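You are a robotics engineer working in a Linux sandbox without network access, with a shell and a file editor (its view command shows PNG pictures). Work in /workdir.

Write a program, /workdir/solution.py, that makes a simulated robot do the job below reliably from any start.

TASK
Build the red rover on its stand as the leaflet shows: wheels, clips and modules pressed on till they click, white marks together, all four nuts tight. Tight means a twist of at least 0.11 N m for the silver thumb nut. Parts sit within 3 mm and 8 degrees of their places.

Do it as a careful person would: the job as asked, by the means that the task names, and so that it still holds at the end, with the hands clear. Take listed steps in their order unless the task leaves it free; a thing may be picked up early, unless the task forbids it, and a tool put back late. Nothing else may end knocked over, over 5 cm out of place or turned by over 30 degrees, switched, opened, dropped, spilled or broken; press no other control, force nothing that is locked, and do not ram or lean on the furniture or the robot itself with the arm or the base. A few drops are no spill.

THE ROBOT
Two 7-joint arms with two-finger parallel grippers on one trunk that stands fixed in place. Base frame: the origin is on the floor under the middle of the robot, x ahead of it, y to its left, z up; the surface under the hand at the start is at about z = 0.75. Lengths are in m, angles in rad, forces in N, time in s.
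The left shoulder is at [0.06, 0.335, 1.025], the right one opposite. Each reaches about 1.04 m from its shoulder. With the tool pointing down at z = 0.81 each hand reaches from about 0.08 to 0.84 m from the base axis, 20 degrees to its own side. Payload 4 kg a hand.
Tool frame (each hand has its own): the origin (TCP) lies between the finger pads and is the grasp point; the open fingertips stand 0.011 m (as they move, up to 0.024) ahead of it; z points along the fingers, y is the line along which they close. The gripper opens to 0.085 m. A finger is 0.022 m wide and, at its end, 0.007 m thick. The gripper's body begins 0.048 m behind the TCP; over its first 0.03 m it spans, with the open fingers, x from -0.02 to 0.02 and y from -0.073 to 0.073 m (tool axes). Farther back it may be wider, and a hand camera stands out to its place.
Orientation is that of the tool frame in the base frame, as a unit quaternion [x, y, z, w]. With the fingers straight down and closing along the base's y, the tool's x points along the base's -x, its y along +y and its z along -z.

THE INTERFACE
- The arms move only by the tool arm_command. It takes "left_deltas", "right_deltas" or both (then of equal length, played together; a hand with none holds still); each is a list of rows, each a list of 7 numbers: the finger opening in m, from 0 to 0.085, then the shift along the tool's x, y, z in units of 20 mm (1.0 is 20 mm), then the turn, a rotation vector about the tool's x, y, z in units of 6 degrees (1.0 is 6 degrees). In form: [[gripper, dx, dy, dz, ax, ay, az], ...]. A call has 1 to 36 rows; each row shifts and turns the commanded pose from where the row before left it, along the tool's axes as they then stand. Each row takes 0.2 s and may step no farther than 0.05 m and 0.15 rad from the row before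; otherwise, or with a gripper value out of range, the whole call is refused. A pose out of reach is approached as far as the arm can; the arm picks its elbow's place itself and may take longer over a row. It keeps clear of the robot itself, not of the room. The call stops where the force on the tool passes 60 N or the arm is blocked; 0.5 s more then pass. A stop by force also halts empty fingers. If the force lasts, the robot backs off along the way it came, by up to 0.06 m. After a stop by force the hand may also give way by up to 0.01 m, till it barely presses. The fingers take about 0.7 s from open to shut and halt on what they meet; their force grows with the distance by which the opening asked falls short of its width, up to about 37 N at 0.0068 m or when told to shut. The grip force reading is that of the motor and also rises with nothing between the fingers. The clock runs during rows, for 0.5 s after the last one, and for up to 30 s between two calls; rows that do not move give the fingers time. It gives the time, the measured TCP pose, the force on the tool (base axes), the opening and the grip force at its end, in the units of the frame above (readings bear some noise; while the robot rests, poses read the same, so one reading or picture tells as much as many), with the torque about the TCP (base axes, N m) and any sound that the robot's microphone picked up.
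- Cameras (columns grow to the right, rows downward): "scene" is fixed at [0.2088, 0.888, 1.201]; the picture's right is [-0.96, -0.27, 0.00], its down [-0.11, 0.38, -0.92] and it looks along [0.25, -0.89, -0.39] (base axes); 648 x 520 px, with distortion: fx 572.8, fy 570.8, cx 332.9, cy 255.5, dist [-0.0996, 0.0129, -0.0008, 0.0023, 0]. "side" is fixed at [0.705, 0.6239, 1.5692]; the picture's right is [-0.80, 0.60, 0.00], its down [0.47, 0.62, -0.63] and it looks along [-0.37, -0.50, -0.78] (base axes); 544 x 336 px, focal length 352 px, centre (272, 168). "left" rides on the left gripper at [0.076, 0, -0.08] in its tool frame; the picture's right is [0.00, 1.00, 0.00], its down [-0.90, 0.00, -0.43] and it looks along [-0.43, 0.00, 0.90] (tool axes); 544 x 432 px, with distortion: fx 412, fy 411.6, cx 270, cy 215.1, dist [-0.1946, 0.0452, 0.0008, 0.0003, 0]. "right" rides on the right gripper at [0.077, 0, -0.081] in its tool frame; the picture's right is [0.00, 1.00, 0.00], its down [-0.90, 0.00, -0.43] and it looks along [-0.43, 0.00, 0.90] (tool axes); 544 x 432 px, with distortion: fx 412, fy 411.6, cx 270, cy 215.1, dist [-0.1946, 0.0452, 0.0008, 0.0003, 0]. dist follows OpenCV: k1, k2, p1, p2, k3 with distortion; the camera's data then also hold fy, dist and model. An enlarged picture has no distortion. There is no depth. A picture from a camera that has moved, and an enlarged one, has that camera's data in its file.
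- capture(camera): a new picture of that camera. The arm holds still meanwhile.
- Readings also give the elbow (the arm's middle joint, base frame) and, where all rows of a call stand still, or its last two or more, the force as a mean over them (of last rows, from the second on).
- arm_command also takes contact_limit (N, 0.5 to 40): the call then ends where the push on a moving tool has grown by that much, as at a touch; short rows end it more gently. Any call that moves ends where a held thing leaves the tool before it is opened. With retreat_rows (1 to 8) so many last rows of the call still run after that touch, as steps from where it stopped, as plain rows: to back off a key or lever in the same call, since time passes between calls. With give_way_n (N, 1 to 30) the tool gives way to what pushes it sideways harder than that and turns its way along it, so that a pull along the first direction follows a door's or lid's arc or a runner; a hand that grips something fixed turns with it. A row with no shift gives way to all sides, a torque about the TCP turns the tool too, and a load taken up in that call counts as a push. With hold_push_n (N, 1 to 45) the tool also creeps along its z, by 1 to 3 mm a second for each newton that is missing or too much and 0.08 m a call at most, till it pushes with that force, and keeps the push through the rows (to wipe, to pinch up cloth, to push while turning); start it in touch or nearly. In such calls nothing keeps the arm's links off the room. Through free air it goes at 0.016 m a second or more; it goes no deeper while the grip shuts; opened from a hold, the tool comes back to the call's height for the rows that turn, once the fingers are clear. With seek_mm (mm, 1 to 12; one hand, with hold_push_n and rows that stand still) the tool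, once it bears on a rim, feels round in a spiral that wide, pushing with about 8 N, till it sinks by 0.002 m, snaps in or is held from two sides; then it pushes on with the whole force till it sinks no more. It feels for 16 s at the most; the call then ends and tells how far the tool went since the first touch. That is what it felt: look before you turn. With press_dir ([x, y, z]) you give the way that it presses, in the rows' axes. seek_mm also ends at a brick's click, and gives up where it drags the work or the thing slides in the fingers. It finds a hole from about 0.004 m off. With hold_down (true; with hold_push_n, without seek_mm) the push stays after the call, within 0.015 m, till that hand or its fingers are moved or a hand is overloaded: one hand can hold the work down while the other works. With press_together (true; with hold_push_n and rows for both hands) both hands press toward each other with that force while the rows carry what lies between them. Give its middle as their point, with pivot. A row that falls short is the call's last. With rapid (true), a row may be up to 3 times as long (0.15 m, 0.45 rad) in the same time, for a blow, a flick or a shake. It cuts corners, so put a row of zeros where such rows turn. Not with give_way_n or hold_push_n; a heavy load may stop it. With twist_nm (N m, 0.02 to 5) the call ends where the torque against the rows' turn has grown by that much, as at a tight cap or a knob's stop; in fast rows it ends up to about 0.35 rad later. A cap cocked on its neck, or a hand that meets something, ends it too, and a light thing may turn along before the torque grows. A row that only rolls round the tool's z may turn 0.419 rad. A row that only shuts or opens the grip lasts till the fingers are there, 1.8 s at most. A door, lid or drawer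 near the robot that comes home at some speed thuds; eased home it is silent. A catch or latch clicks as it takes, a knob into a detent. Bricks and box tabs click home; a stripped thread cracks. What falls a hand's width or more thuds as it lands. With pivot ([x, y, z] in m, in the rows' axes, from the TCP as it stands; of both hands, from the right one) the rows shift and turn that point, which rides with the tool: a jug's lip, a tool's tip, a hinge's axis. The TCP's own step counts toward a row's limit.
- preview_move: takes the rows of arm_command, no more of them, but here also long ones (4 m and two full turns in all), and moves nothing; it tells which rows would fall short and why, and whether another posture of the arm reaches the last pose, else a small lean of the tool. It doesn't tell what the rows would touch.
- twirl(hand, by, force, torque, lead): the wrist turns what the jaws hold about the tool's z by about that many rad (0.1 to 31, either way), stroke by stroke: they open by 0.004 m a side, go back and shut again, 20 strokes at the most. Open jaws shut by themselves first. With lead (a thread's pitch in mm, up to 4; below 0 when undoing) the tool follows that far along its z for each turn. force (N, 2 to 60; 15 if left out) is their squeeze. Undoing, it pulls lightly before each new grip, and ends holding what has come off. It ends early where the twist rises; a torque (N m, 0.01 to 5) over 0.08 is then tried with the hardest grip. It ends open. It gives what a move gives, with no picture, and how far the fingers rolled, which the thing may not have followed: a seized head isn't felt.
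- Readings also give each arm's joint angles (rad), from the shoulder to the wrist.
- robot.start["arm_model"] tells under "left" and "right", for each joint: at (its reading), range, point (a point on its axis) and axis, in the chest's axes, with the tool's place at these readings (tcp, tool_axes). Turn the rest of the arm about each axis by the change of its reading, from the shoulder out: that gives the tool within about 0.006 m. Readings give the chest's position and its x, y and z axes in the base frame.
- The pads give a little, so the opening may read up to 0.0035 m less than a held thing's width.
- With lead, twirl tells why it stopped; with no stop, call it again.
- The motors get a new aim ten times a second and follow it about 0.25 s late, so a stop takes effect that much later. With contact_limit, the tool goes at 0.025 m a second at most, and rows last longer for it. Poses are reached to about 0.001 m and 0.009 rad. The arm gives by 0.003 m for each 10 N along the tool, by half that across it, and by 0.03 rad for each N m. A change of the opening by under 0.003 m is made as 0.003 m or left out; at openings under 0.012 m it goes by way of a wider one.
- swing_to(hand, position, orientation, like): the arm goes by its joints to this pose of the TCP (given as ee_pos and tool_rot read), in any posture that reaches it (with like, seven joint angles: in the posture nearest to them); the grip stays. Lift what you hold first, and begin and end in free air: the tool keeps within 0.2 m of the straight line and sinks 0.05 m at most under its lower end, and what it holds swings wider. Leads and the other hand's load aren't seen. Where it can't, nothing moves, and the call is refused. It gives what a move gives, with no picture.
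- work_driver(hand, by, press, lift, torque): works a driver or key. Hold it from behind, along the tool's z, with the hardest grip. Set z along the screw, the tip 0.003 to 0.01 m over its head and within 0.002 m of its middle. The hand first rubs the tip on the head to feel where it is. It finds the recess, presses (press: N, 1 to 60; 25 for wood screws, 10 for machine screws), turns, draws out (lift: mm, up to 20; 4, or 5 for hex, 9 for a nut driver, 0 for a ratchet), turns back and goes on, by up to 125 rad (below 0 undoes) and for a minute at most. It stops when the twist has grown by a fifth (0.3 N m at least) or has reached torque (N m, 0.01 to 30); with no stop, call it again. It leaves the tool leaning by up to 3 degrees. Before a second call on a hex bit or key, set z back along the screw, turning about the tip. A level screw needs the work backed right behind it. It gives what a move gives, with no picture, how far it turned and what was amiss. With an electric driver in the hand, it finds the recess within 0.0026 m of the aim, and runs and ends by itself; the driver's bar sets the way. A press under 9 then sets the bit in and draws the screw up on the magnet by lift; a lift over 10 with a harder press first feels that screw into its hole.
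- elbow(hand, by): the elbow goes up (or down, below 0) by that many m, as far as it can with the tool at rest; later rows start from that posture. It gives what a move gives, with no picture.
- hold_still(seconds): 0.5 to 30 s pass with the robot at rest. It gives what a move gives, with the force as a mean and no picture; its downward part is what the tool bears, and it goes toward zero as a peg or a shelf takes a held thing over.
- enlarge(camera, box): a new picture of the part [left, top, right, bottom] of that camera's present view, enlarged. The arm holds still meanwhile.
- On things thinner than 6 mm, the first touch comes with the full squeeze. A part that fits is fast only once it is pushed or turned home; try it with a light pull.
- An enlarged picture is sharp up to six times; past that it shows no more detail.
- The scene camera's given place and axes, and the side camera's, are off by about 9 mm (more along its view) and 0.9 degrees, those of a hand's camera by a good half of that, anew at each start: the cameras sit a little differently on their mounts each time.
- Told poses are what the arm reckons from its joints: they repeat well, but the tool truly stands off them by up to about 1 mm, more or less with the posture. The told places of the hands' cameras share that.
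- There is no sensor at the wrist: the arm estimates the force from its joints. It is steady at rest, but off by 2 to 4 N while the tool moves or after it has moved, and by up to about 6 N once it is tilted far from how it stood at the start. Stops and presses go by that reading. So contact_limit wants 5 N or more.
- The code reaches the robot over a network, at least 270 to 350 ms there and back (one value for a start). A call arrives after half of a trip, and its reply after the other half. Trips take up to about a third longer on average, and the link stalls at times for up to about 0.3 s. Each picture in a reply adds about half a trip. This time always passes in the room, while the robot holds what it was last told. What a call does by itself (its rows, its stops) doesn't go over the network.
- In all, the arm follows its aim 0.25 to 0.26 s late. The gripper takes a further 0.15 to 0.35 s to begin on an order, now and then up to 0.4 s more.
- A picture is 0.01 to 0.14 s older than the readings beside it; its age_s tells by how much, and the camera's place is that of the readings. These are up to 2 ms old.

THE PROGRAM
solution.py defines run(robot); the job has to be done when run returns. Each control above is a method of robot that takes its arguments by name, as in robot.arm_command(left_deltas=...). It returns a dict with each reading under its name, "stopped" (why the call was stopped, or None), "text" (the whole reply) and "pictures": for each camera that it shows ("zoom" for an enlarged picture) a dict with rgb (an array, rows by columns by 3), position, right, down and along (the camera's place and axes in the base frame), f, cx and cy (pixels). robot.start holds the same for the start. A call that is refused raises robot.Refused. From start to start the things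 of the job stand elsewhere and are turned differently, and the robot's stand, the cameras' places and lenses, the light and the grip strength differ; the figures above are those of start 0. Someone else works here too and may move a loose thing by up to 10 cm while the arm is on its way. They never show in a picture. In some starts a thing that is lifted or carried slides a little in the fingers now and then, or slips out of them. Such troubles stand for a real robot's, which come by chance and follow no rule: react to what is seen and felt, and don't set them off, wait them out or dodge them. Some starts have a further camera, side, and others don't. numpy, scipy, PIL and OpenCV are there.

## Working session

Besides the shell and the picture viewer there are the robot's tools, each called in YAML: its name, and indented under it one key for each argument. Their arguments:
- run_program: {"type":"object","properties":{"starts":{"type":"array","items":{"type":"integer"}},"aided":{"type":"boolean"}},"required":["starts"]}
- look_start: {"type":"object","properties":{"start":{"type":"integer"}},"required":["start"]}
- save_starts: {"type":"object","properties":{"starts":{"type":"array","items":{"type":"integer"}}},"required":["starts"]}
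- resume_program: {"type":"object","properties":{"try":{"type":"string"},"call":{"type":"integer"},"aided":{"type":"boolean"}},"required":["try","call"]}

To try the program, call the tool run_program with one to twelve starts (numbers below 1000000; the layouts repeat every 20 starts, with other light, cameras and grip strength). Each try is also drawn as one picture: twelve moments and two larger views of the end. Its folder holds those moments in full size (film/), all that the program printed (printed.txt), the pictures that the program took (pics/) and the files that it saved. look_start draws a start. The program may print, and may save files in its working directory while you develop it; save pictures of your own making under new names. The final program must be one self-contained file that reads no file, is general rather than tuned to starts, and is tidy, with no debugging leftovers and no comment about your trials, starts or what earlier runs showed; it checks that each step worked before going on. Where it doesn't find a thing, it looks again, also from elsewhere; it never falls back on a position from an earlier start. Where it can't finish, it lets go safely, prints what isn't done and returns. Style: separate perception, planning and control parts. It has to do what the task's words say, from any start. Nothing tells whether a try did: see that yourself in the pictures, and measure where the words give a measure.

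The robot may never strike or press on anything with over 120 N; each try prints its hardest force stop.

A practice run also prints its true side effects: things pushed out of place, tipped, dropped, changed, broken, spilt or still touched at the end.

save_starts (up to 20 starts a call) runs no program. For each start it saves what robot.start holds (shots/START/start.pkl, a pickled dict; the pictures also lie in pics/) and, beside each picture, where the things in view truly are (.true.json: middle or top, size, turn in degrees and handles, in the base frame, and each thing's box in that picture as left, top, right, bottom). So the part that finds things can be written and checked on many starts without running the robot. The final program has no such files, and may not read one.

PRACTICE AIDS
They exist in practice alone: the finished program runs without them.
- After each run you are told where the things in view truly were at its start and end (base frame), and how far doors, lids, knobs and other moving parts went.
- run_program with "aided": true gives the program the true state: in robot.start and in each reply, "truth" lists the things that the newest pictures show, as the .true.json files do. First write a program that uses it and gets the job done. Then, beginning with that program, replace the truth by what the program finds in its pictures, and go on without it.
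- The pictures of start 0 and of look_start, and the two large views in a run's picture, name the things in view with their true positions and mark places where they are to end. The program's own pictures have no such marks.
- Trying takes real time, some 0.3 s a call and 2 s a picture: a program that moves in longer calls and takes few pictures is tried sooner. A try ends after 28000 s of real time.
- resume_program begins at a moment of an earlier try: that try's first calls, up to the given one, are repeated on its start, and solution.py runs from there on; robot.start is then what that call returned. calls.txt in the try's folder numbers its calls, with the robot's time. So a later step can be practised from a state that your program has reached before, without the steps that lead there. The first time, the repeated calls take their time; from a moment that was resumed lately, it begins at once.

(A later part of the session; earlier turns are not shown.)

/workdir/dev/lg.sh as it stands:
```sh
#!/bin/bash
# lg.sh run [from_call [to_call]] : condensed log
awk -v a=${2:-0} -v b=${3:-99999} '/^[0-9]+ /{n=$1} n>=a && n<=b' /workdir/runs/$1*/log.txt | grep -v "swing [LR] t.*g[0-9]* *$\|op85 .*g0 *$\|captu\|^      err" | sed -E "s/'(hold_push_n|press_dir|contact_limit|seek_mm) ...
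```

```bash
cd /workdir; W=170 dev/lg.sh 021_start18 | tail -n +331 | grep -v "^[0-9]* [LR] x[0-9]* op[0-9]* d.*g[0-9]* $" | grep -v "^ seat\|^ held" | head -120
```

```text
=== spacer seat [86. 48. 0.] L cost 0.9 w13 open[25. 21.] 15v>15v from [433.7 262.7 754.6] to [ 375.9 -179.6 780.1] (4s)
 sight spacer 0.72 [ 0.3 0.1 0.1 -0.2 0.2 2. ]
477 L x2 op25 d[13. -0.3 47.3] t1192 p[437.1 258.2 795. ] F[ 0.2 -1.4 1.2] w24.8 g0 {contact_limit: 8.0} 
 holder z [-4.3 1.4 -8.9] x [0.3 9.9 1.4] gap 65
483 R x1 op0 d[-2.6 8.3 16.7] t1211 p[ 524.7 -134.9 805. ] F[-1.4 0.2 1.9] w0.0 g36 {contact_limit: 10.0} stopped in row 1: TOUCH 
484 R x8 op0 d[0. 0. 0.] t1214 p[ 524.5 -134.7 804.3] F[-10.4 -4.8 40.3] w0.0 g36 {hold_push_n: 40.0, , 'hold_down': 1.0} 
490 L x2 op0 d[14.7 0.3 57.5] t1223 p[ 376.7 -174.1 821. ] F[-2.8 -0.5 2.3] w12.0 g48 {contact_limit: 10.0} 
 FIT spacer True missing 0.5 off [-0.1 0.6 0.5]
 inspect spacer 0.56 [ 0.8 -0.1 0.2 1.3 1.1 -0. ]
=== deck seat [ 0. 0. 46.] R cost 0.1 w50 open[62. 58.] 8^>0 from [ 477.4 -503. 771.5] to [ 461.9 -131.6 826. ] (0s)
 sight deck 0.46 [ 0.5 -0.5 -0.2 0.2 -1.8 -0.1]
506 R x2 op62 d[-6.6 2. 49. ] t1256 p[ 478.4 -506.4 795.5] F[ 0.5 -0.6 1.2] w62.5 g0 {contact_limit: 8.0} 
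515 R x1 op0 d[-0.2 0.4 17.2] t1277 p[ 463.9 -132.1 852.9] F[-0.5 -0.4 3.9] w50.0 g48 {contact_limit: 10.0} 
 FIT deck True missing 0.6 off [ 0.7 -0.4 0.6]
 inspect deck 0.54 [ 0.5 -0.6 -0.1 -4. -5.2 -1.8]
=== nut seat [ 86. -48. 46.] R cost 1.4 w22 open[34. 31.] 0>0 from [361.1 248.6 754.6] to [375.8 -83.6 826.1] (0s)
 sight nut 0.46 [ 0.3 0.3 0.1 -0. 0. 1.7]
526 R x2 op34 d[-0.6 0.3 52.3] t1296 p[361.5 248.5 784.9] F[-0.5 -0.1 -0.1] w34.5 g0 {contact_limit: 8.0} 
 holder z [-3.2 -3.2 -8.9] x [ 8.5 -5.2 -1.2] gap 57
533 L x1 op0 d[ 2.4 -7.3 16.4] t1316 p[ 522.1 -123.6 851.6] F[-0.7 -2. 1.3] w0.0 g38 {contact_limit: 10.0} stopped in row 1: TOUCH 
534 L x8 op0 d[0. 0. 0.] t1319 p[ 522.9 -123.7 850.5] F[-10.5 10.2 40.2] w0.0 g38 {hold_push_n: 40.0, , 'hold_down': 1.0} 
540 R x1 op0 d[-0.1 0.4 13.8] t1327 p[379.2 -84.2 865.1] F[-0.1 0.1 -0.1] w21.5 g48 {contact_limit: 10.0} stopped in row 1: TOUCH 
541 R x3 op0 d[0. 0. 0.] t1338 p[380.1 -84.3 861.3] F[-0.4 -0.3 -0.3] w21.3 g49 {hold_push_n: 12.0, , seek_mm: 3.0} stopped in row 3: SANK the right went: [0.0001, -0.000
 FIT nut True missing 5.3 off [0.1 0.1 5.3]
549 twirl R t1416 p[377.1 -83.4 857.3] F[ 0.3 0.1 -0.5] w32.5 g0 {'by': 31.0, 'force': 15.0, 'torque': 0.2, 'lead': 0.8} fingers rolled: 17.977 / strokes: 6
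551 twirl R t1477 p[376.6 -83.8 856.3] F[-0.3 -0.1 1.1] w32.5 g0 {'by': 31.0, 'force': 15.0, 'torque': 0.2, 'lead': 0.8} fingers rolled: 13.439 / strokes: 5
553 twirl R t1527 p[377.2 -83.4 857.5] F[ 0. -0.1 -0.5] w32.5 g0 {'by': 31.0, 'force': 15.0, 'torque': 0.2, 'lead': 0.8} the twist at the wrist rose to the torque asked f
 TRAY [ 2.6 -1.2 0. 0. -0. -1.3]
 inspect nut 0.54 [-0.8 1. 0.6 -5.5 -1.6 -0. ]
=== nut seat [-86. -48. 46.] L cost 1.7 w22 open[34. 31.] 0>0 from [494.8 194.2 754.6] to [550.5 -84.8 825.9] (0s)
 sight nut 0.58 [-1.9 1.3 0.1 -0. 0. -0.8]
565 L x2 op34 d[ 0.6 -0.1 50.2] t1552 p[493.4 195.9 786.9] F[-0.6 -2. 0.5] w34.5 g0 {contact_limit: 8.0} 
574 L x1 op0 d[ 0.2 0.5 13.6] t1571 p[551.5 -85.4 867.5] F[-1.1 -1.6 -0.8] w21.5 g49 {contact_limit: 10.0} stopped in row 1: TOUCH 
575 L x3 op0 d[0. 0. 0.] t1584 p[548.2 -83.1 863.2] F[-0.6 -0.1 0.3] w21.3 g48 {hold_push_n: 12.0, , seek_mm: 3.0} stopped in row 3: SANK the left went: [-0.0031, 0.0025,
 FIT nut True missing 5.1 off [-2.4 1.7 5.1]
580 twirl L t1661 p[549.1 -84. 857.6] F[-1.2 -1.4 -0.4] w32.5 g0 {'by': 31.0, 'force': 15.0, 'torque': 0.2, 'lead': 0.8} fingers rolled: 16.232 / strokes: 6
582 twirl L t1735 p[548.6 -84. 856.9] F[-2. -1.9 -1.4] w32.5 g0 {'by': 31.0, 'force': 15.0, 'torque': 0.2, 'lead': 0.8} fingers rolled: 15.882 / strokes: 6
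584 twirl L t1776 p[549.1 -83.3 859.8] F[-1.6 0.1 -0.8] w32.0 g0 {'by': 31.0, 'force': 15.0, 'torque': 0.2, 'lead': 0.8} the twist at the wrist rose to the torque asked f
 inspect nut 0.22 [-0.1 0.1 0. -0.2 -0.1 -0.1]
 inspect nut 0.55 [-1.7 0.9 -0. -5.4 -8.1 0. ]
=== nut seat [86. 48. 46.] L cost 1.3 w22 open[34. 31.] 0>0 from [582.4 231.9 754.6] to [ 378.4 -180.8 826.1] (0s)
 sight nut 0.58 [-2.5 1.5 0.1 -0. 0. -1.4]
600 L x2 op34 d[-0.4 0.3 50.2] t1809 p[579.9 232.9 783.6] F[-1.2 -0.6 -1.5] w33.5 g0 {contact_limit: 8.0} 
 holder z [-3.2 3.2 -8.9] x [ 8.5 5.2 -1.2] gap 57
607 R x1 op0 d[ 1.9 7.5 17.2] t1828 p[ 524.3 -140.3 850.6] F[-2.3 -0.6 3.3] w0.0 g36 {contact_limit: 10.0} stopped in row 1: TOUCH 
608 R x8 op0 d[0. 0. 0.] t1830 p[ 524.4 -140.5 849.6] F[-12.7 -6.5 39.7] w0.0 g36 {hold_push_n: 40.0, , 'hold_down': 1.0} 
615 L x1 op0 d[ 0.8 -0.8 12.9] t1839 p[ 378.4 -179.7 860.8] F[-2.2 -0.5 -0.1] w21.3 g49 {contact_limit: 10.0} stopped in row 1: TOUCH 
 FIT nut True missing 5.4 off [-0.7 -0.1 5.4]
622 twirl L t1910 p[ 376.9 -178.5 855.3] F[-0.3 -1.8 -1.4] w32.0 g0 {'by': 31.0, 'force': 15.0, 'torque': 0.2, 'lead': 0.8} fingers rolled: 13.614 / strokes: 5
624 twirl L t1983 p[ 377.2 -178.7 856. ] F[-1.1 0.3 -1.9] w32.5 g0 {'by': 31.0, 'force': 15.0, 'torque': 0.2, 'lead': 0.8} fingers rolled: 15.708 / strokes: 6
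626 twirl L t2035 p[ 376.8 -178.9 857. ] F[-2.4 0. -1.2] w32.5 g0 {'by': 31.0, 'force': 15.0, 'torque': 0.2, 'lead': 0.8} the twist at the wrist rose to the torque asked 
 inspect nut 0.16 [-0.1 0. -0. 0.1 0.1 -0. ]
 inspect nut 0.27 [-1. 0.7 0. -4.9 -4.3 0.1]
=== nut STAGE L cost 4.6 w22 open[34. 30.] 0>0 from [666.7 199.9 749.6] to [459.5 67.2 754.6] (1s)
 sight nut 0.50 [ 0.3 0. 0. -0. 0. 0.6]
645 L x2 op34 d[ 0.1 0. 50. ] t2085 p[667. 200.1 781.5] F[-2.3 -1.7 -0.1] w34.5 g0 {contact_limit: 8.0} 
652 L x1 op0 d[-0.6 0.8 20.5] t2095 p[459.2 66.7 786.8] F[-1.5 -1.8 1.1] w22.0 g49 {contact_limit: 8.0} 
=== nut seat [-86. 48. 46.] R cost 1.7 w22 open[34. 31.] 0>0 from [459. 66.7 754.7] to [ 550.4 -180.8 825.9] (0s)
 sight nut 0.55 [-0.4 -0. -0.1 0.5 0.2 0.9]
661 R x2 op34 d[-0.6 0.2 50.7] t2115 p[458.3 66.9 785.3] F[-1.2 -0.8 0.7] w33.5 g0 {contact_limit: 8.0} 
671 R x1 op0 d[ 0.3 -0.2 13. ] t2133 p[ 548.8 -180.3 862.6] F[0.3 1.4 1.7] w21.3 g49 {contact_limit: 10.0} stopped in row 1: TOUCH 
 FIT nut True missing 4.9 off [-0.2 0.8 4.9]
675 twirl R t2200 p[ 549.2 -180. 858.7] F[-0.8 0.9 0.8] w32.5 g0 {'by': 31.0, 'force': 15.0, 'torque': 0.2, 'lead': 0.8} fingers rolled: 15.708 / strokes: 6
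677 twirl R t2272 p[ 549. -179.4 858. ] F[-0.2 0.6 -0.2] w32.5 g0 {'by': 31.0, 'force': 15.0, 'torque': 0.2, 'lead': 0.8} fingers rolled: 15.708 / strokes: 6
679 twirl R t2322 p[ 548.3 -179.9 860.3] F[-0.8 -0.7 0.3] w32.5 g0 {'by': 31.0, 'force': 15.0, 'torque': 0.2, 'lead': 0.8} the twist at the wrist rose to the torque asked
 inspect nut 0.44 [-1.1 0.6 0.6 -2.8 -2. 0.1]
=== beacon seat [42. 0. 46.] L cost 3.7 w20 open[32. 28.] 60^>30v from [409. 193.6 763.8] to [ 422.4 -132.8 826. ] (0s)
 sight beacon 0.80 [ -2.2 1. 0.7 -2.2 0. -11.4]
691 L x2 op32 d[-43.5 -0.2 24.9] t2350 p[406.7 155.9 779.5] F[-2.1 -0.8 0. ] w31.5 g0 {contact_limit: 8.0} 
703 L x1 op0 d[ 6. 0.4 10. ] t2369 p[ 427.3 -118. 866.8] F[-2.7 -0.8 3.8] w19.5 g49 {contact_limit: 10.0} 
704 L x6 op0 d[0. 0. 0.] t2371 p[ 427.3 -118. 866.5] F[-5.9 4.7 22.8] w19.5 g49 {hold_push_n: 22.0, } 
705 L x6 op0 d[0. 0. 0.] t2373 p[ 427. -117.9 865.4] F[-8.3 7.4 35.2] w19.5 g49 {hold_push_n: 34.0, } heard: snap
 FIT beacon True missing 0.3 off [0.1 0.3 0.3]
 inspect beacon 0.80 [-0.1 -0.2 0.2 0.5 -0.3 0.1]
=== sonar STAGE R cost 8.4 w45 open[51. 53.] 30v>60^ from [ 281.4 -330.6 754.6] to [ 691.1 -439.8 749.6] (5s)
 sight sonar 0.59 [ 1.5 1.1 -0. -0.4 0. -57.1]
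## Trying again: no way was found to fit the sonar.
 inspect sonar 0.16 [ 0.2 -0.4 -0.2 2.8 -0.2 2.2]
 find sonar near | 0.43 [ 295.6 -336.6 758.1] up[ 1. -0. -0.] 1s
## Trying again: no way was found to fit the sonar.
 inspect sonar 0.16 [-0. 0.2 0.2 -0.7 -0.2 -0.4]
 find sonar near | 0.43 [ 295.6 -336.6 758. ] up[ 1. -0. -0.] 1s
## Trying again: no way was found to fit the sonar.
 inspect sonar 0.16 [ 0.3 -0.3 -0.1 2.4 -0.5 -0.2]
 find sonar near | 0.44 [ 295.7 -336.8 758.1] up[ 1. -0. -0.] 1s
## Trying again: no way was found to fit the sonar.
 inspect sonar 0.16 [ 0.5 -0.2 -0.2 2.2 -2.7 -0.3]
 find sonar near | 0.44 [ 295.6 -336.6 758.1] up[ 1. -0. -0.] 1s
## Trying again: no way was found to fit the sonar.
 inspect sonar 0.17 [ 0.3 -0.4 -0.2 3.4 -1.6 0.1]
 find sonar near | 0.43 [ 295.5 -336.7 758. ] up[ 1. -0. -0.] 1s
## Trying again: no way was found to fit the sonar.
Traceback (most recent call last):
 File "solution.py", line 2188, in build
 self.advance(seats)
 ~~~~~~~~~~~~^^^^^^^
 File "solution.py", line 2205, in advance
 raise Setback(f"no way was found to fit the {seats[0].kind.name}")
<run_path>.Setback: no way was found to fit the sonar

During handling of the above exception, another exception occurred:

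Traceback (most recent call last):
 File "solution.py", line 2448, in run
 try: _run(SPY)
 ~~~~^^^^^
 File "solution.py", line 2323, in run
 builder.build()
 ~~~~~~~~~~~~~^^
 File "solution.py", line 2190, in build
 self.report(setback)
 ~~~~~~~~~~~^^^^^^^^^
 File "solution.py", line 2413, in report
 if self.fails >= FAILS: raise SystemExit
 ^^^^^^^^^^^^^^^^
SystemExit

real 6220 s, cpu 364 s
```

```bash
cd /workdir; cat src/i_builder.py src/g_arm.py
```

```text
from h_scout import *


# ======================================================================================
# Control: putting a held part into its seat
# ======================================================================================

class Fitting:
    """Brings the part in an arm's fingers to its seat and makes it fast there."""

    TRIES = 3
    TOUCH, LIGHT_PUSH, PUSHES, HOLD_DOWN = 10, 12, (22, 34, 45), 40
    HOME, ENTERED, NEARLY_ENTERED, OVERRUN = 2 * MM, 2.8 * MM, 4.8 * MM, -5 * MM
    ON_THREAD, PITCH_MM, RUN_DOWN, TIGHT, SQUEEZE = 6.5 * MM, 0.8, 30, 0.2, 15

    def __init__(self, scout, arm, move):
        self.scout, self.arm, self.helper, self.load = scout, arm, scout.other(arm), arm.load
        self.seat, self.goal, self.grip = move.seat, move.goal, move.grip
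        self.way = scout.bench.chassis[:3, :3] @ move.seat.way

    @property
    def tool(self):
        """Where the hand stands when the part is home."""
        return self.goal @ inv(self.load.T)

    @property
    def entry(self):
        return shifted(self.tool, -self.way * (RUN_UP + self.seat.depth))

    @property
    def missing(self):
        return (self.tool[:3, 3] - self.arm.T[:3, 3]) @ self.way

    def carry_out(self):
        """A part that was taken up on its seat may be fast there, so it is not lifted off first."""
        aside = np.linalg.norm(cross(self.tool[:3, 3] - self.arm.T[:3, 3], self.way))
        begun = aside < 4 * MM and self.missing < self.seat.depth + MM
        if not begun:
            self.arm.travel(shifted(self.entry, 0.03 * Z), self.scout.relief())
        if not (begun and self.seat.fixing == SCREWED):
            with self.chassis_held() if self.seat.steadied else contextlib.nullcontext():
                self.insert(begun)
        if self.seat.fixing == SCREWED:
            self.tighten()

    def insert(self, begun):
        arm, go_in = self.arm, {LAID: self.lay, PRESSED: self.press, SCREWED: self.set_on_thread}[self.seat.fixing]
        arm.clicked = False
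        if begun and (go_in() or abs(self.missing) < MM):
            return
        for attempt in range(self.TRIES):
            if begun or attempt:
                self.draw_back()
            else:
                self.line_up()
            self.line_up()
            if go_in():
                return
        self.draw_back()
        raise Setback(f"the {self.seat.kind.name} would not go in")

    def draw_back(self):
        self.arm.move(shifted(self.arm.T, self.way * ((self.entry[:3, 3] - self.arm.T[:3, 3]) @ self.way)))

    @contextlib.contextmanager
    def chassis_held(self):
        """The other hand holds the rover down on its stand meanwhile."""
        helper, hand = self.helper, self.arm.solids() + self.arm.solids(self.tool)
        goal = self.scout.planner.holding_pose(helper.chain, hand)
        if goal is None:
            raise Setback("the rover cannot be held down")
        helper.set_fingers(0)
        helper.travel(shifted(goal, HOVER * Z), self.scout.relief(hand))
        try:
            if helper.move(shifted(goal, 0.015 * Z)):
                raise Setback("the rover cannot be held down")
            helper.move(shifted(goal, -3 * MM * Z), contact_limit=self.TOUCH)
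            helper.press(unit(-Z - 0.35 * self.seat.sideways * self.way), self.HOLD_DOWN, 8, hold_down=True)
            yield
        finally:
            helper.relax()
            helper.rise(HOVER)
            self.scout.park(helper, hand)

    def line_up(self):
        """Look at the held part and at its seat, and bring the one before the other."""
        arm, load = self.arm, self.load
        view = arm.capture()
        _, T = sight_held(self.seat.kind, arm.T @ load.T, view, arm.T)
        load.T = inv(arm.T) @ T
        self.goal = seen_seat(self.seat, self.goal, view, self.scout.bench,
                              [(self.seat.kind.solid, T), *self.helper.solids()])
        shift, angle = gap_between(arm.T, self.entry)
        if shift > 0.7 * MM or angle > 0.008:
            if arm.move(*([shifted(self.entry, 0.015 * Z)] if shift > 0.02 else []), self.entry):
                raise Setback(f"the {arm.side} arm was stopped before the seat")

    def feed(self, depth):
        """Go in till the part is within `depth` of home, feeling for the opening where it meets a rim."""
        self.arm.move(shifted(self.tool, MM * self.way), contact_limit=self.TOUCH)
        for _ in range(3):
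            if self.missing < depth or self.arm.clicked:
                return True
            before = self.missing
            self.arm.press(self.way, self.LIGHT_PUSH, 3, seek_mm=3)
            self.arm.relax()
            if self.missing > before - MM:
                return False
            if self.missing > depth:
                self.arm.move(shifted(self.arm.T, (self.missing + MM) * self.way), contact_limit=self.TOUCH)
        return self.missing < depth

    def lay(self):
        return self.feed(self.HOME)

    def press(self):
        if self.feed(self.ENTERED) or self.missing < self.NEARLY_ENTERED:
            for force in self.PUSHES:
                if not self.arm.clicked and self.missing > self.OVERRUN:
                    self.arm.press(self.way, force, 6)
            self.arm.relax()
        return self.arm.clicked

    def set_on_thread(self):
        on = self.feed(self.ON_THREAD)
        self.arm.relax()
        return on

    def tighten(self):
        """Take the nut anew, squarely over its stud, and run it down till it takes the twist that makes it tight."""
        arm, square, rolled, resisted = self.arm, shifted(self.goal @ self.grip, -1.5 * MM * self.way), 0.0, 0
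        arm.unload()
        arm.set_fingers(self.load.width + 8 * MM)
        while rolled < 2 * self.RUN_DOWN:
            upright = Rotation.align_vectors([square[:3, 2]], [arm.T[:3, 2]])[0].as_matrix() @ arm.T[:3, :3]
            arm.move(pose(square[:3, 3], upright))
            stopped, angle = arm.twirl(by=31, force=self.SQUEEZE, torque=self.TIGHT, lead=self.PITCH_MM)
            rolled, resisted = rolled + max(angle, 1), resisted + 1 if stopped and "torque asked" in stopped else 0
            if resisted > (rolled < self.RUN_DOWN):
                return
            if arm.width < self.load.width:
                break
        arm.set_fingers(self.load.width + 8 * MM)
        arm.rise(HOVER)
        self.load.part.lose()
        raise Setback("the nut did not come tight")


# ======================================================================================
# Control: building the rover
# ======================================================================================

class Builder:
    TOUCH = 8
    MOVES_A_PART, SPARE_MOVES = 4, 8
    SEATED = 0.25

    def __init__(self, robot):
        self.scout, self.steps = Scout(robot), leaflet_steps()

    @property
    def bench(self):
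        return self.scout.bench

    def open_seats(self, step):
        return [seat for seat in step if not (self.bench and self.bench.filling(seat))]

    def build(self):
        if self.scout.planner is None:
            self.scout.survey()
        for step in self.steps:
            moves_left = self.MOVES_A_PART * len(step) + self.SPARE_MOVES
            while seats := self.open_seats(step):
                if not moves_left:
                    raise Setback(f"the {seats[0].kind.name} could not be fitted")
                moves_left -= 1
                try:
                    self.advance(seats)
                except Setback as setback:
                    self.report(setback)

    def report(self, setback):
        print(f"Trying again: {setback}.")

    def advance(self, seats):
        """Make one move toward filling these seats."""
        wanted = [part for part in self.bench.parts if not part.seat and any(seat.kind is part.kind for seat in seats)]
        for part in wanted:
            if part.T is None:
                self.scout.find_again(part, seats)
        move = self.scout.planner.next_move(seats)
        if move.cost == math.inf:
            for part in wanted:
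                part.lose()
            raise Setback(f"no way was found to fit the {seats[0].kind.name}")
        arm = self.scout.arms[move.hand]
        self.scout.make_way(arm)
        if self.pick(arm, move):
            try:
                self.deliver(arm, move)
            except Setback as setback:
                if not isinstance(setback, Slipped):
                    move.part.failed_grips.append(move.grip)
                self.empty_hand(arm, move)
                raise

    def pick(self, arm, move):
        """Take the part; False if it has turned out to lie otherwise than was planned for."""
        part, planned = move.part, move.start @ move.grip
        arm.set_fingers(FULLY_OPEN)
        arm.travel(shifted(planned, HOVER * Z), self.scout.relief())
        others = self.bench.things(but=part)
        score, found = sight(part.kind, move.start, arm.capture(), self.bench, others)
        if score < BELIEVED:
            self.bench.letdowns.append((part.kind, part.middle))
            part.lose()
            raise Setback(f"the {part.kind.name} is not where it was")
        part.T, tool = found, found @ move.grip
        shift, angle = gap_between(planned, tool)
        if shift > 5 * MM or angle > 10 * DEG or self.scout.planner.relief(others).hand_room(move.openings[0], tool)[0] < 0:
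            return False
        arm.set_fingers(move.openings[0])
        stopped = arm.move(shifted(tool, 0.05 * Z)) or arm.move(tool, contact_limit=self.TOUCH)
        if not stopped:
            arm.set_fingers(0)
        if stopped or not -3.5 * MM < arm.width - move.width < 2 * MM:
            part.failed_grips.append(move.grip)
            arm.set_fingers(move.openings[0])
            arm.rise(HOVER)
            raise Setback(f"the {part.kind.name} could not be gripped")
        held = inv(move.grip)
        arm.load = Load(part, nudged(held, twist_between(held, inv(arm.T) @ found) * [1, 0, 1, 0, 1, 0]), move.width)
        move.start = found
        part.take()
        return True

    def deliver(self, arm, move):
        """Bring the held part to its seat, or to the spot where it is to be gripped anew."""
        if move.seat is None:
            self.put_down(arm, move.goal, move.openings[1])
        else:
            Fitting(self.scout, arm, move).carry_out()
            self.release(arm, move.openings[1])
            self.inspect(arm, move.part, move.seat)

    def put_down(self, arm, goal, opening):
        load = arm.load
        arm.travel(shifted(goal @ inv(load.T), 0.04 * Z), self.scout.relief())
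        _, T = sight_held(load.part.kind, arm.T @ load.T, arm.capture(), arm.T)
        load.T = inv(arm.T) @ T
        tool = goal @ inv(load.T)
        arm.move(shifted(tool, 0.02 * Z))
        arm.move(shifted(tool, -0.5 * MM * Z), contact_limit=self.TOUCH)
        self.release(arm, opening)

    def release(self, arm, opening):
        if arm.load:
            arm.unload()
            arm.set_fingers(opening)
        arm.rise(HOVER)

    def empty_hand(self, arm, move):
        """After a setback, put the part back where it was taken from, unless it has fallen already."""
        try:
            if arm.load:
                arm.rest(1)
                self.put_down(arm, move.start, move.openings[0])
        except Slipped:
            arm.unload().lose()
            arm.rise(0.04)

    def inspect(self, arm, part, seat):
        """Make sure by pictures that the part sits in its seat; one that has clicked or come tight is fast there."""
        arm.set_fingers(FULLY_OPEN)
        seen = self.shown_seated(part, seat, [arm.capture()]) or self.shown_seated(
            part, seat, self.scout.look_round(part.middle, 0.25, 30, (0, -180)))
        if not seen and seat.fixing == LAID:
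            part.lose()
            raise Setback(f"the {part.kind.name} is not in its seat")
        if not seen:
            print(f"The {part.kind.name} is fast, but the pictures do not show it well.")
        part.T, part.seat = self.bench.place_of(seat), seat

    def shown_seated(self, part, seat, views):
        if not views:
            return False
        self.bench.shift_tray(tray_motion(views, self.bench))
        return seen_in_seat(seat, views, self.bench, self.bench.things(but=part))[0] > self.SEATED

    def finish(self):
        """Leave both hands empty and clear of the work, and say what is left to do."""
        for arm in sorted(self.scout.arms, key=lambda arm: arm.load is None):
            try:
                if arm.load:
                    self.let_go(arm)
                self.scout.park(arm)
            except Setback as setback:
                print(f"The {arm.side} hand is not parked: {setback}.")
        missing = [seat.kind.name for step in self.steps for seat in self.open_seats(step)]
        print("Not fitted: " + ", ".join(missing) + "." if missing else "The rover is built.")

    def let_go(self, arm):
        """Lower the held part onto whatever is under it and open the fingers."""
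        opening = min(FULLY_OPEN, arm.load.width + 8 * MM)
        with contextlib.suppress(Slipped):
            arm.move(shifted(arm.T, (self.bench.ground(arm.T[:3, 3]) - arm.T[2, 3]) * Z), contact_limit=self.TOUCH)
        self.release(arm, opening)


def run(robot):
    builder = Builder(robot)
    try:
        builder.build()
    except Setback as setback:
        print(f"Giving up: {setback}.")
    builder.finish()
from f_grips import *


# ======================================================================================
# Control: one arm and its camera
# ======================================================================================

class Setback(Exception):
    """A step did not go as planned."""


class Refusal(Setback):
    """The robot would not take a command."""


class Slipped(Setback):
    """The part has left the fingers."""


@dataclass
class Load:
    """A part in the fingers, its pose in the tool frame and the width by which it is held."""
    part: Part
    T: np.ndarray
    width: float


class Arm:
    LONGEST_CALL = 36

    def __init__(self, robot, side):
        self.robot, self.side = robot, side
        self.outward = Y if side == "left" else -Y
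        start = robot.start
        self.chain = Chain(start["arm_model"][side], pose(start["chest position"], np.transpose(start["chest axes"])))
        self.correction, self.bias = np.eye(4), np.zeros(3)
        self.opening, self.load, self.parked, self.clicked = FULLY_OPEN, None, False, False
        self.note(start)

    def note(self, reply):
        """Take in the readings of a reply; returns why its call was stopped, or None."""
        self.reply = reply
        self.T = pose(self.reading("ee_pos") + self.bias, Rotation.from_quat(self.reading("tool_rot")).as_matrix())
        self.q, self.width = self.reading("joint angles"), float(self.reading("grip_width"))
        self.clicked |= bool(re.search(r"heard:.*(snap|click)", reply["text"]))
        if self.load and self.width < self.load.width - 6 * MM:
            raise Slipped(f"the {self.load.part.kind.name} has left the fingers")
        return reply["stopped"]

    def reading(self, name):
        return np.array(self.reply[f"{self.side}_{name}"])

    @property
    def span(self):
        """How far apart the fingers truly stand."""
        return self.load.width if self.load else min(self.width, FULLY_OPEN)

    def command(self, control, **arguments):
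        try:
            return self.note(getattr(self.robot, control)(**arguments))
        except self.robot.Refused as refusal:
            raise Refusal(f"{control} was refused for the {self.side} arm: {refusal}") from None

    def play(self, rows, **options):
        return self.command("arm_command", **{f"{self.side}_deltas": rows}, **options)

    def move(self, *goals, **options):
        """Go straight through these poses; returns why it was stopped, or None."""
        path = [T for A, B in zip([self.T, *goals], goals) for T in straight(A, B)]
        steps = [inv(A) @ B for A, B in zip([self.T, *path], path)]
        rows = [[self.opening, *(step[:3, 3] / 0.02).tolist(), *(rotvec(step) / (6 * DEG)).tolist()] for step in steps]
        for first in range(0, len(rows), self.LONGEST_CALL):
            if self.play(rows[first:first + self.LONGEST_CALL], **options):
                break
        return self.reply["stopped"]

    def rise(self, height):
        return self.move(shifted(self.T, height * Z))

    def stay(self, count=1, **options):
        return self.play([[self.opening, 0, 0, 0, 0, 0, 0]] * count, **options)

    def rest(self, seconds=0.5):
        self.command("hold_still", seconds=seconds)

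    def relax(self):
        """Stop pushing: make the pose that the hand has the one that it aims at."""
        self.swing(self.T, self.q, splits=0)

    def set_fingers(self, opening):
        if abs(opening - self.opening) > 1e-4:
            self.opening = float(opening)
            self.stay()

    def press(self, way, force, count, **options):
        """Push along a direction of the base frame with this force for so many rows."""
        return self.stay(count, hold_push_n=force, press_dir=(way @ self.T[:3, :3]).tolist(), **options)

    def twirl(self, **how):
        """Turn what is between the fingers; returns why that ended, or None, and how far they have rolled."""
        stopped = self.command("twirl", hand=self.side, **how)
        self.opening = min(self.width, FULLY_OPEN)
        rolled = re.search(r"fingers rolled: *(-?[\d.]+)", self.reply["text"])
        return stopped, float(rolled[1]) if rolled else 0.0

    def unload(self):
        """Take the held part to be lying where the hand has it; returns the part."""
        load, self.load = self.load, None
        load.part.put(self.T @ load.T)
        return load.part

    def swing(self, goal, posture, splits=2):
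        """Go by the joints, in halves where the whole way is refused."""
        try:
            return self.command("swing_to", hand=self.side, position=(goal[:3, 3] - self.bias).tolist(),
                                orientation=Rotation.from_matrix(goal[:3, :3]).as_quat().tolist(), like=posture.tolist())
        except Refusal:
            if not splits:
                raise
        halfway = (self.q + posture) / 2
        return (self.swing(shifted(self.chain.forward(halfway)[0][0], self.bias), halfway, splits - 1)
                or self.swing(goal, posture, splits - 1))

    def solids(self, T=None):
        """The hand as (solid, pose) pairs, as it stands or at T."""
        return [(solid, self.T if T is None else T) for solid in (fingers(round(self.span / MM)), PALM, WRIST)]

    def way_to(self, goal, relief):
        load = apply(self.load.T, self.load.part.kind.solid.skin(5 * MM)) if self.load else None
        return route(self.chain, self.T, self.q, goal, relief, self.span, load)

    def travel(self, goal, relief, stops=None):
        """Go to a pose over the top of everything."""
        stops = stops or self.way_to(goal, relief)
        if not stops:
            raise Setback(f"the {self.side} arm has no free way")
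        self.parked = False
        stopped = ((not np.allclose(stops[0], self.T) and self.move(stops[0]))
                   or any(self.swing(stop, self.chain.solve(stop)[0][0]) for stop in stops[1:])
                   or (not np.allclose(stops[-1], goal) and self.move(goal)))
        if stopped:
            raise Setback(f"the {self.side} arm was stopped on its way: {self.reply['stopped']}")

    def capture(self):
        self.rest()
        picture = self.robot.capture(camera=self.side)["pictures"][self.side]
        self.T[:3, :3] = (View(picture).told @ inv(CAMERA_IN_TOOL))[:3, :3]
        return View(picture, apply(self.T, CAMERA_IN_TOOL[:3, 3]), self.correction, self.solids()[:1])
```

```bash
cd /workdir; cat src/f_grips.py src/h_scout.py
```

```text
from e_kinematics import *


# ======================================================================================
# Planning: grips, and which part goes where next
# ======================================================================================

HOVER = 0.075
STEEPEST_TILT = 62 * DEG
APPROACH_GAPS = {6 * MM: 0.0, 3 * MM: 0.5}
RELEASE_GAPS = {4 * MM: 0.0, 2.5 * MM: 0.2}
TWIRL_GAPS = {4.5 * MM: 0.0}
RUN_UP = 4 * MM
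GOOD_ENOUGH, DETOUR = 2.0, 2.5


def room_cost(rooms):
    return np.where(rooms < 1, np.inf, np.interp(rooms, [1, 2, 4, 7, 12], [1.5, 0.7, 0.25, 0.08, 0]))


class Grips:
    """Ways to hold a part: tool poses in its frame, the widths held and how poor each hold is.

    Grips of one family differ only in where the pads sit.
    """

    def __init__(self, poses, widths, costs, families):
        self.poses, self.widths, self.costs, self.families = map(np.array, (poses, widths, costs, families))

    @classmethod
    @functools.cache
    def of(cls, kind):
        rows = []
        for family, ((axis, *spans), angle) in enumerate(itertools.product(kind.faces, np.arange(0, 360, 15) * DEG)):
            closing, (u, v) = np.eye(3)[axis], np.delete(np.eye(3), axis, 0)
            ahead = math.cos(angle) * u + math.sin(angle) * v
            width = np.ptp(spans[axis]) * MM
            for tip, cost in cls.pad_places(spans, closing, ahead, kind):
                for sign in (-1, 1):
                    R = np.c_[cross(sign * closing, ahead), sign * closing, ahead]
                    rows.append((pose(tip - fingertip(width) * ahead, R), width, cost, 2 * family + (sign > 0)))
        return cls(*zip(*rows))

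    @staticmethod
    def pad_places(spans, closing, ahead, kind):
        """Where the middle of the fingertips may stand on a pair of faces, and how poor a hold that is."""
        lines = [np.linspace(*span, 1 if across else 15) * MM for span, across in zip(spans, closing)]
        middle, aside = np.mean(spans, 1) * MM, cross(closing, ahead)
        patch = np.stack(np.meshgrid(*lines), -1).reshape(-1, 3) - middle
        along, across = patch @ ahead, patch @ aside
        tips = np.arange(along.min() + 4 * MM, min(along.max() + 4 * MM, along.min() + 30 * MM), 2.5 * MM)
        reach = int(np.abs(across).max() / (5 * MM))
        places = np.array(list(itertools.product(tips, 4 * MM * np.arange(-reach, reach + 1))))
        inset = np.minimum(places[:, :1] - along, PAD_HALF_WIDTH - np.abs(across - places[:, 1:]))
        covered = (inset > 0).sum(1) + 1e-9
        centres = (inset > 0) @ patch / covered[:, None]
        costs = (1.5 * ramp(inset.max(1), 7 * MM, 3 * MM) ** 2 + (1 - covered / covered.max()) ** 2
                 + 0.5 * (np.linalg.norm(centres * (1 - closing), axis=1) / 0.02) ** 2 + (places[:, 1] / 0.025) ** 2)
        return [(middle + tip * ahead + offset * aside, cost)
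                for (tip, offset), cost, bite in zip(places, costs, inset.max(1)) if bite > 3.5 * MM and cost < 2.2]


class Holds:
    """How well each arm can hold a part at one pose by each grip; worked out on demand."""

    def __init__(self, kind, T, relief, chains, gaps, seat=None, berth=None):
        self.kind, self.relief, self.chains, self.gaps = kind, relief, chains, gaps
        self.seat, self.berth, self.grips = seat, berth, Grips.of(kind)
        self.T, self.poses = T, T @ kind.twins
        self.tools = self.poses[:, None] @ self.grips.poses
        self.possible = (self.tools[..., 2, 2] < -math.cos(STEEPEST_TILT)) & (np.abs(self.tools[..., 2, 1]) < 0.6)
        self.screwed = seat is not None and seat.fixing == SCREWED
        if self.screwed:
            self.possible &= (self.grips.poses[:, 2, 2] < -0.99) & (np.hypot(*self.grips.poses[:, :2, 3].T) < 2 * MM)
        self.pending = self.possible.copy()
        self.costs = np.full((len(chains), *self.possible.shape), np.inf)
        self.openings = np.zeros(self.possible.shape)

    def fit_costs(self, tools, width):
        """The cost of the tight places round the hand at these poses, and the best opening for each."""
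        itself = Relief([(self.kind.solid, self.T)])
        rooms = self.relief.hand_room(width, tools)
        if self.seat is not None and self.seat.sideways:
            entries = tools.copy()
            entries[:, :3, 3] -= (self.T @ inv(self.seat.T))[:3, :3] @ self.seat.way * (self.seat.depth + RUN_UP)
            rooms = np.minimum(rooms, self.relief.hand_room(width, entries))
        costs, openings = np.full(len(tools), np.inf), np.zeros(len(tools))
        for gap, penalty in self.gaps.items():
            opening = min(FULLY_OPEN, width + 2 * gap)
            left = np.flatnonzero(room_cost(rooms) + penalty < costs)
            trial = room_cost(np.minimum(rooms[left], self.relief.hand_room(opening, tools[left]))) + penalty
            left, trial = left[trial < costs[left]], trial[trial < costs[left]]
            free = itself.hand_room(opening, tools[left]) >= 1
            costs[left[free]], openings[left[free]] = trial[free], opening
        return costs, openings

    def best(self, wanted):
        """For each arm and each wanted grip, the least cost over the part's like turns."""
        for width in np.unique(self.grips.widths[(self.pending & wanted).any(0)]):
            chosen = self.pending & wanted & (self.grips.widths == width)
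            fits = np.full(chosen.shape, np.inf)
            fits[chosen], self.openings[chosen] = self.fit_costs(self.tools[chosen], width)
            self.pending &= ~chosen
            if self.screwed:
                fits[:] = fits.max(0)
            if self.berth is not None:
                fits[chosen] += room_cost(self.berth.hand_room(width, self.tools[chosen]))
            chosen &= np.isfinite(fits)
            tools = self.tools[chosen]
            lean = 0.6 * (np.arccos(np.minimum(1, -tools[:, 2, 2])) / (45 * DEG)) ** 2 + 4 * tools[:, 2, 1] ** 2
            for costs, chain in zip(self.costs, self.chains):
                crossing = (self.seat is not None and self.seat.steadied) & (tools[:, 1, 2] * chain.side > 0.25)
                costs[chosen] = fits[chosen] + lean + np.where(crossing, np.inf, self.strains(chain, chosen))
        return np.where(wanted, self.costs.min(1), np.inf)

    def strains(self, chain, chosen):
        """The arm's strain at and over the chosen holds; one of each family stands for the rest."""
        twins, grips = np.nonzero(chosen)
        _, first, member = np.unique(np.c_[twins, self.grips.families[grips]], axis=0,
                                     return_index=True, return_inverse=True)
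        tools = self.tools[twins[first], grips[first]]
        strain = chain.solve(tools)[1]
        tools[:, 2, 3] += HOVER
        within = np.isfinite(strain)
        strain[within] = np.maximum(strain[within], chain.solve(tools[within])[1])
        return strain[member.ravel()]

    def shortlist(self):
        """The few best usable grips of each family."""
        totals = self.best(self.possible.any(0)).min(0) + self.grips.costs
        listed = np.zeros(len(totals), bool)
        for family in np.unique(self.grips.families[np.isfinite(totals)]):
            members = np.flatnonzero((self.grips.families == family) & np.isfinite(totals))
            listed[members[np.argsort(totals[members])[:4]]] = True
        return listed


@dataclass(eq=False)
class Move:
    """One arm takes a part by one grip from `start` to `goal`, which is a seat or a free spot."""
    cost: float = math.inf
    part: Part = None
    hand: int = 0
    grip: np.ndarray = None
    width: float = 0.0
    openings: tuple = ()
    start: np.ndarray = None
    goal: np.ndarray = None
    seat: Seat = None


def cheapest(moves):
    return min(moves, key=lambda move: move.cost, default=Move())


class Planner:
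    def __init__(self, bench, chains):
        self.bench, self.chains = bench, chains

    def relief(self, things):
        return Relief([(TRAY_FLOOR, self.bench.tray), *things], self.bench.tray[2, 3] + BENCH_LEVEL * MM)

    def taking(self, part, T, relief):
        return Holds(part.kind, T, relief, self.chains, APPROACH_GAPS)

    def leaving(self, part, T, relief):
        return Holds(part.kind, T, relief, self.chains, RELEASE_GAPS)

    def seating(self, seat, relief):
        gaps = TWIRL_GAPS if seat.fixing == SCREWED else RELEASE_GAPS
        berth = Relief([(HELPER_BERTH, self.bench.chassis)]) if seat.steadied and not seat.sideways else None
        return Holds(seat.kind, self.bench.place_of(seat), relief, self.chains, gaps, seat, berth)

    @staticmethod
    def transfer(part, source, target, wanted=True):
        """The best move from one set of holds to another."""
        wanted = wanted & source.possible.any(0) & target.possible.any(0)
        totals = source.best(wanted) + source.grips.costs
        totals = totals + target.best(wanted & np.isfinite(totals).any(0)) + part.grudges(source.grips)
        hand, grip = np.unravel_index(totals.argmin(), totals.shape)
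        a, b = (holds.costs[hand, :, grip].argmin() for holds in (source, target))
        return Move(totals[hand, grip], part, hand, source.grips.poses[grip], source.grips.widths[grip],
                    (source.openings[a, grip], target.openings[b, grip]), source.poses[a], target.poses[b], target.seat)

    def free_spots(self, kind, relief):
        """Level places with room round them, the best first."""
        points = self.bench.lattice(0.01)
        local = apply(inv(self.bench.tray), points)
        cells = np.clip(np.round(points[..., :2] / MM).astype(int) - relief.corner, 0, relief.size - 1)
        free = ((relief.layers[-2][cells[..., 0], cells[..., 1]] < points[..., 2] + (relief.MARGINS[-2] + 1) * MM)
                & (local[..., 0] < BENCH_FRONT * MM - 0.03) & (np.abs(local[..., 1]) > 0.12))
        room = 0.01 * cv2.distanceTransform(np.pad(free, 1).astype(np.uint8), cv2.DIST_L2, 5)[1:-1, 1:-1]
        merit = np.minimum(room, 0.08) + 0.1 - 0.12 * np.linalg.norm(local[..., :2] * (1.5, 1), axis=-1)
        return [points[at] for at in peaks(merit * (room > kind.solid.radius + 0.005), 4, 0, 7)]

    def resting_poses(self, kind, spot):
        """Poses in which the part could be left at a spot, each with the cost of its unsteadiness."""
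        for rest in kind.rests:
            rolls = not kind.fold and abs(rest[2, 2]) < 0.99
            for T in kind.turns_of(rest, 30 * DEG):
                yield shifted(T, spot), 1.5 if rolls else 0.3 * (rest @ np.r_[kind.solid.middle, 1])[2] / 0.015

    def set_aside(self, part, source, relief, spot, onward):
        """The best move to a spot, counting what `onward` says that the rest of the way from there costs."""
        moves = []
        for T, unsteady in self.resting_poses(part.kind, spot):
            move = self.transfer(part, source, self.leaving(part, T, relief), source.shortlist)
            if move.cost < math.inf:
                move.cost += DETOUR + unsteady + onward(T)
                moves.append(move)
        return cheapest(moves)

    def staged(self, part, source, target, relief):
        """The first of two moves that bring the part to its seat."""
        best = Move()
        for spot in self.free_spots(part.kind, relief) if source.shortlist.any() and target.shortlist.any() else ():
            best = cheapest([best, self.set_aside(part, source, relief, spot, lambda T: self.transfer(
                part, self.taking(part, T, relief), target, target.shortlist).cost)])
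            if best.cost < DETOUR + 2.5 * GOOD_ENOUGH:
                break
        return best

    def righting(self, part, source, relief):
        """A move that brings an overturned part nearer to its usual way of lying."""
        def overturned(T):
            return part.kind.tipped(T, part.kind.rests[0])

        def onward(T):
            return overturned(T) if overturned(T) < overturned(part.T) - 30 * DEG else math.inf

        return cheapest(self.set_aside(part, source, relief, spot, onward) for spot in self.free_spots(part.kind, relief)[:3])

    def in_the_way(self, part, T, tools=(), opening=FULLY_OPEN):
        """The loose parts that hinder this part at T, or the hand at these poses."""
        near = [other for other in self.bench.loose(part) if np.linalg.norm(other.middle - T[:3, 3]) < 0.3]
        reliefs = [Relief([(other.kind.solid, other.T)]) for other in near]
        return [other for other, relief in zip(near, reliefs) if any(relief.hand_room(opening, tools) < 2)
                or relief.room(part.kind.solid.skin(4 * MM), T)[0] < 2]

    def seat_blockers(self, part, seat):
        goal = self.bench.place_of(seat)
        entry = shifted(goal, -self.bench.chassis[:3, :3] @ seat.way * (seat.depth + RUN_UP))
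        return self.in_the_way(part, goal) + self.in_the_way(part, entry)

    def toward(self, seats, surroundings):
        """The best move toward filling one of the seats, among the things that `surroundings` gives for a part."""
        best, tried = Move(), []
        for part in self.bench.loose():
            fitting = [seat for seat in seats if seat.kind is part.kind and not self.seat_blockers(part, seat)]
            if fitting:
                relief = self.relief([*surroundings(part), (LEAFLET_BERTH, self.bench.leaflet)])
                source = self.taking(part, part.T, relief)
            for seat in fitting:
                target = self.seating(seat, relief)
                tried.append((part, source, target, relief))
                best = cheapest([best, self.transfer(part, source, target)])
                if best.cost < GOOD_ENOUGH:
                    return best
        for attempt in tried:
            if best.cost > DETOUR + 2.5 * GOOD_ENOUGH:
                best = cheapest([best, self.staged(*attempt)])
        if best.cost == math.inf:
            best = cheapest(self.righting(part, source, relief) for part, source, _, relief in tried)
        return best

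    def clearing(self, seats):
        """A move that takes away a loose part which hinders the filling of a seat."""
        blockers = [other for seat in seats for part in self.bench.loose() if part.kind is seat.kind
                    for other in self.seat_blockers(part, seat)]
        wish = self.toward(seats, lambda part: self.bench.fixtures())
        if wish.cost < math.inf:
            for T, opening in zip((wish.start, wish.goal), wish.openings):
                blockers += self.in_the_way(wish.part, T, [T @ wish.grip], opening)
        for other in dict.fromkeys(blockers):
            relief = self.relief([*self.bench.things(but=other), (LEAFLET_BERTH, self.bench.leaflet)])
            source = self.taking(other, other.T, relief)
            for spot in self.free_spots(other.kind, relief):
                if all(np.linalg.norm(spot - point) > 0.12 for point in (other.middle, self.bench.chassis[:3, 3])):
                    move = self.set_aside(other, source, relief, spot, lambda T: other.kind.tipped(T, other.T))
                    if move.cost < math.inf:
                        return move
        return Move()

    def holding_pose(self, chain, other_hand):
        """Where shut fingertips can bear on the rover's rear, leaning away from the other hand; None if nowhere."""
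        point = apply(self.bench.top()[1], CONTROLLER_SEAT * MM * X)
        leans = [rot(tilt * DEG * cross(Z, unit([back, chain.side, 0]))) for tilt in (15, 27) for back in (0, 1, 3)]
        tools = np.array([backed_off(pose(point, lean @ upright_tool(yaw * DEG)), fingertip(0))
                          for lean in leans for yaw in range(0, 360, 30)])
        rooms = self.relief(self.bench.things()).hand_room(0, [shifted(T, 0.009 * Z) for T in tools])
        costs = room_cost(rooms) + np.maximum(chain.solve(tools)[1], chain.solve([shifted(T, HOVER * Z) for T in tools])[1])
        for index in np.flatnonzero(np.isfinite(costs)):
            cloud = apply(tools[index], np.vstack([BODY_CLOUD, finger_cloud(0)])[::9])
            cloud = np.vstack([cloud, cloud + HOVER * Z])
            gap = min(solid.distance(apply(inv(T), cloud)).min() for solid, T in other_hand)
            costs[index] += room_cost(gap / (8 * MM) - 1)
        return tools[costs.argmin()] if np.isfinite(costs.min()) else None

    def next_move(self, seats):
        move = self.toward(seats, lambda part: self.bench.things(but=part))
        return move if move.cost < math.inf else self.clearing(seats)
from g_arm import *


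# ======================================================================================
# Control: looking round
# ======================================================================================

class Scout:
    """Moves the hands' cameras about and keeps the picture of the bench up to date."""

    CALIBRATION_VIEWS = {"right": ((0, 25), (-90, 25), (-180, 25), (-270, 65)),
                         "left": ((-90, 65), (0, 25), (-180, 25), (-270, 25))}
    SURVEY_VIEWS = [(-0.02, y, -180) for y in (0.1, 0.28, 0.44)] + [(0.11, y, 0) for y in (0.44, 0.28, 0.1)]
    UNSEEN = Solid([box((-400, 400), (-900, 900), (-100, 90), BARE), box((190, 400), (-900, 900), (0, 220), BARE)])

    def __init__(self, robot):
        self.robot = robot
        self.arms = [Arm(robot, side) for side in ("right", "left")]
        self.bench = self.planner = None
        self.centre = red_spot([View(picture) for picture in robot.start["pictures"].values()])

    def relief(self, extra=()):
        if self.planner is None:
            return Relief([(self.UNSEEN, pose(self.centre))], self.centre[2])
        return self.planner.relief([*self.bench.things(), *extra])

    def park(self, arm, extra=()):
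        if not arm.parked:
            yaw = -100 * DEG if arm.side == "left" else -170 * DEG
            arm.travel(pose([0.3, 0, 1.1] + 0.55 * arm.outward, upright_tool(yaw)), self.relief(extra))
            arm.parked = True

    def other(self, arm):
        return self.arms[arm is self.arms[0]]

    def make_way(self, arm):
        self.park(self.other(arm))

    def look_at(self, arm, point, distance, yaw, slant):
        """A picture of a point from about the wanted side; a list, as there may be no way to get one."""
        self.make_way(arm)
        arm.set_fingers(FULLY_OPEN)
        relief = self.relief()
        for goal in viewpoints(arm.chain, point, distance, yaw * DEG, slant * DEG)[:40]:
            way = relief.hand_room(FULLY_OPEN, goal)[0] >= 12 and arm.way_to(goal, relief)
            if way:
                arm.travel(goal, relief, way)
                return [arm.capture()]
        return []

    def calibrate_on_chassis(self, arm):
        """Find the chassis and, by it, the true seat of the hand's camera; returns the pictures."""
        views, chassis = [], self.bench and self.bench.chassis
        for yaw, slant in self.CALIBRATION_VIEWS[arm.side]:
            views += self.look_at(arm, self.centre, 0.32, yaw, slant)
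            if chassis is None and views:
                score, found = find_chassis(views[-1], self.centre)
                if score > BELIEVED:
                    chassis, self.centre = pose(found[:3, 3], rot(heading(found) * Z)), found[:3, 3]
        if chassis is None:
            raise Setback("the chassis was not found")
        pads = pad_view(views)
        mount = rough_mount(pads)
        for view in views:
            view.T = view.told @ mount
        chassis = fit_pose(CHASSIS, chassis, views, spread([0.02, 0.02, 0.01], [0.002, 0.002, 0.1]), 0.01)
        chassis, arm.correction = calibrate(views, pads, chassis, mount)
        if joint_support(CHASSIS, chassis, views) < BELIEVED:
            raise Setback(f"the {arm.side} camera could not be calibrated")
        self.bench = self.bench or Bench(chassis)
        offset = self.bench.chassis[:3, 3] - chassis[:3, 3]
        arm.bias, arm.T = arm.bias + offset, shifted(arm.T, offset)
        for view in views:
            view.T = shifted(view.T, offset)
        return views

    def scan_side(self, arm):
        """Pictures of the half of the bench that lies on this arm's side."""
        return [view for ahead, aside, yaw in self.SURVEY_VIEWS for view in
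                self.look_at(arm, self.centre + [ahead, 0, -0.025] + aside * arm.outward, 0.38, yaw, 20)]

    def survey(self):
        views = []
        for arm in self.arms:
            views += self.calibrate_on_chassis(arm) + self.scan_side(arm)
            if self.bench.leaflet is None:
                views += self.look_at(arm, self.centre + [0.22, -0.03, 0.08], 0.5, 0, 55)
                self.bench.leaflet = find_leaflet(views, self.bench)[1]
        self.planner = Planner(self.bench, [arm.chain for arm in self.arms])
        for any_rest, kind in itertools.product((False, True), KIT):
            self.identify(kind, views, any_rest=any_rest)

    def identify(self, kind, views, least=BELIEVED, **where):
        """Give the parts of this kind that have no place yet the places that the views bear out."""
        missing = [part for part in self.bench.parts if part.kind is kind and part.T is None and not part.held]
        if missing:
            for part, (score, T) in zip(missing, find_parts(kind, len(missing), views, self.bench, **where)):
                if score > least:
                    part.T = T

    def look_round(self, point, distance, slant, yaws):
        """Pictures of a point from several sides, by the hand that is better placed for it."""
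        arm = self.arms[int(point[1] > (0.15 if self.arms[1].parked else -0.15))]
        return [view for yaw in yaws for view in self.look_at(arm, point, distance, yaw, slant)]

    def find_in_seats(self, part, seats, views):
        """Give a lost part its place, if it has stayed on one of these seats."""
        others = self.bench.things()
        fits = [seen_in_seat(seat, views, self.bench, others, raised) for seat in seats if seat.kind is part.kind
                for raised in np.arange(0, min(seat.depth, 0.023) + MM, 2.5 * MM)]
        score, T = max(fits, key=lambda pair: pair[0], default=(0, None))
        if score > 1.2 * BELIEVED and not any(overlaps(part.kind.solid, T, other.kind.solid, other.T)
                                              for other in self.bench.loose()):
            part.T = T

    def find_again(self, part, seats):
        """Look for a part that is not where it was: first round that place, then everywhere."""
        views = []
        if part.last_seen is not None:
            point = np.r_[part.last_seen[:2], self.bench.ground(part.last_seen)]
            views = self.look_round(point, 0.38, 18, (0, -90, -180))
            self.find_in_seats(part, seats, views)
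            for any_rest in (False, True):
                self.identify(part.kind, views, centre=point, radius=0.14, any_rest=any_rest, least=SURE - 0.05)
        for arm in self.arms if part.T is None else ():
            views += self.scan_side(arm)
        for least, any_rest in itertools.product((SURE - 0.05, BELIEVED), (False, True)):
            self.identify(part.kind, views, any_rest=any_rest, least=least)
```

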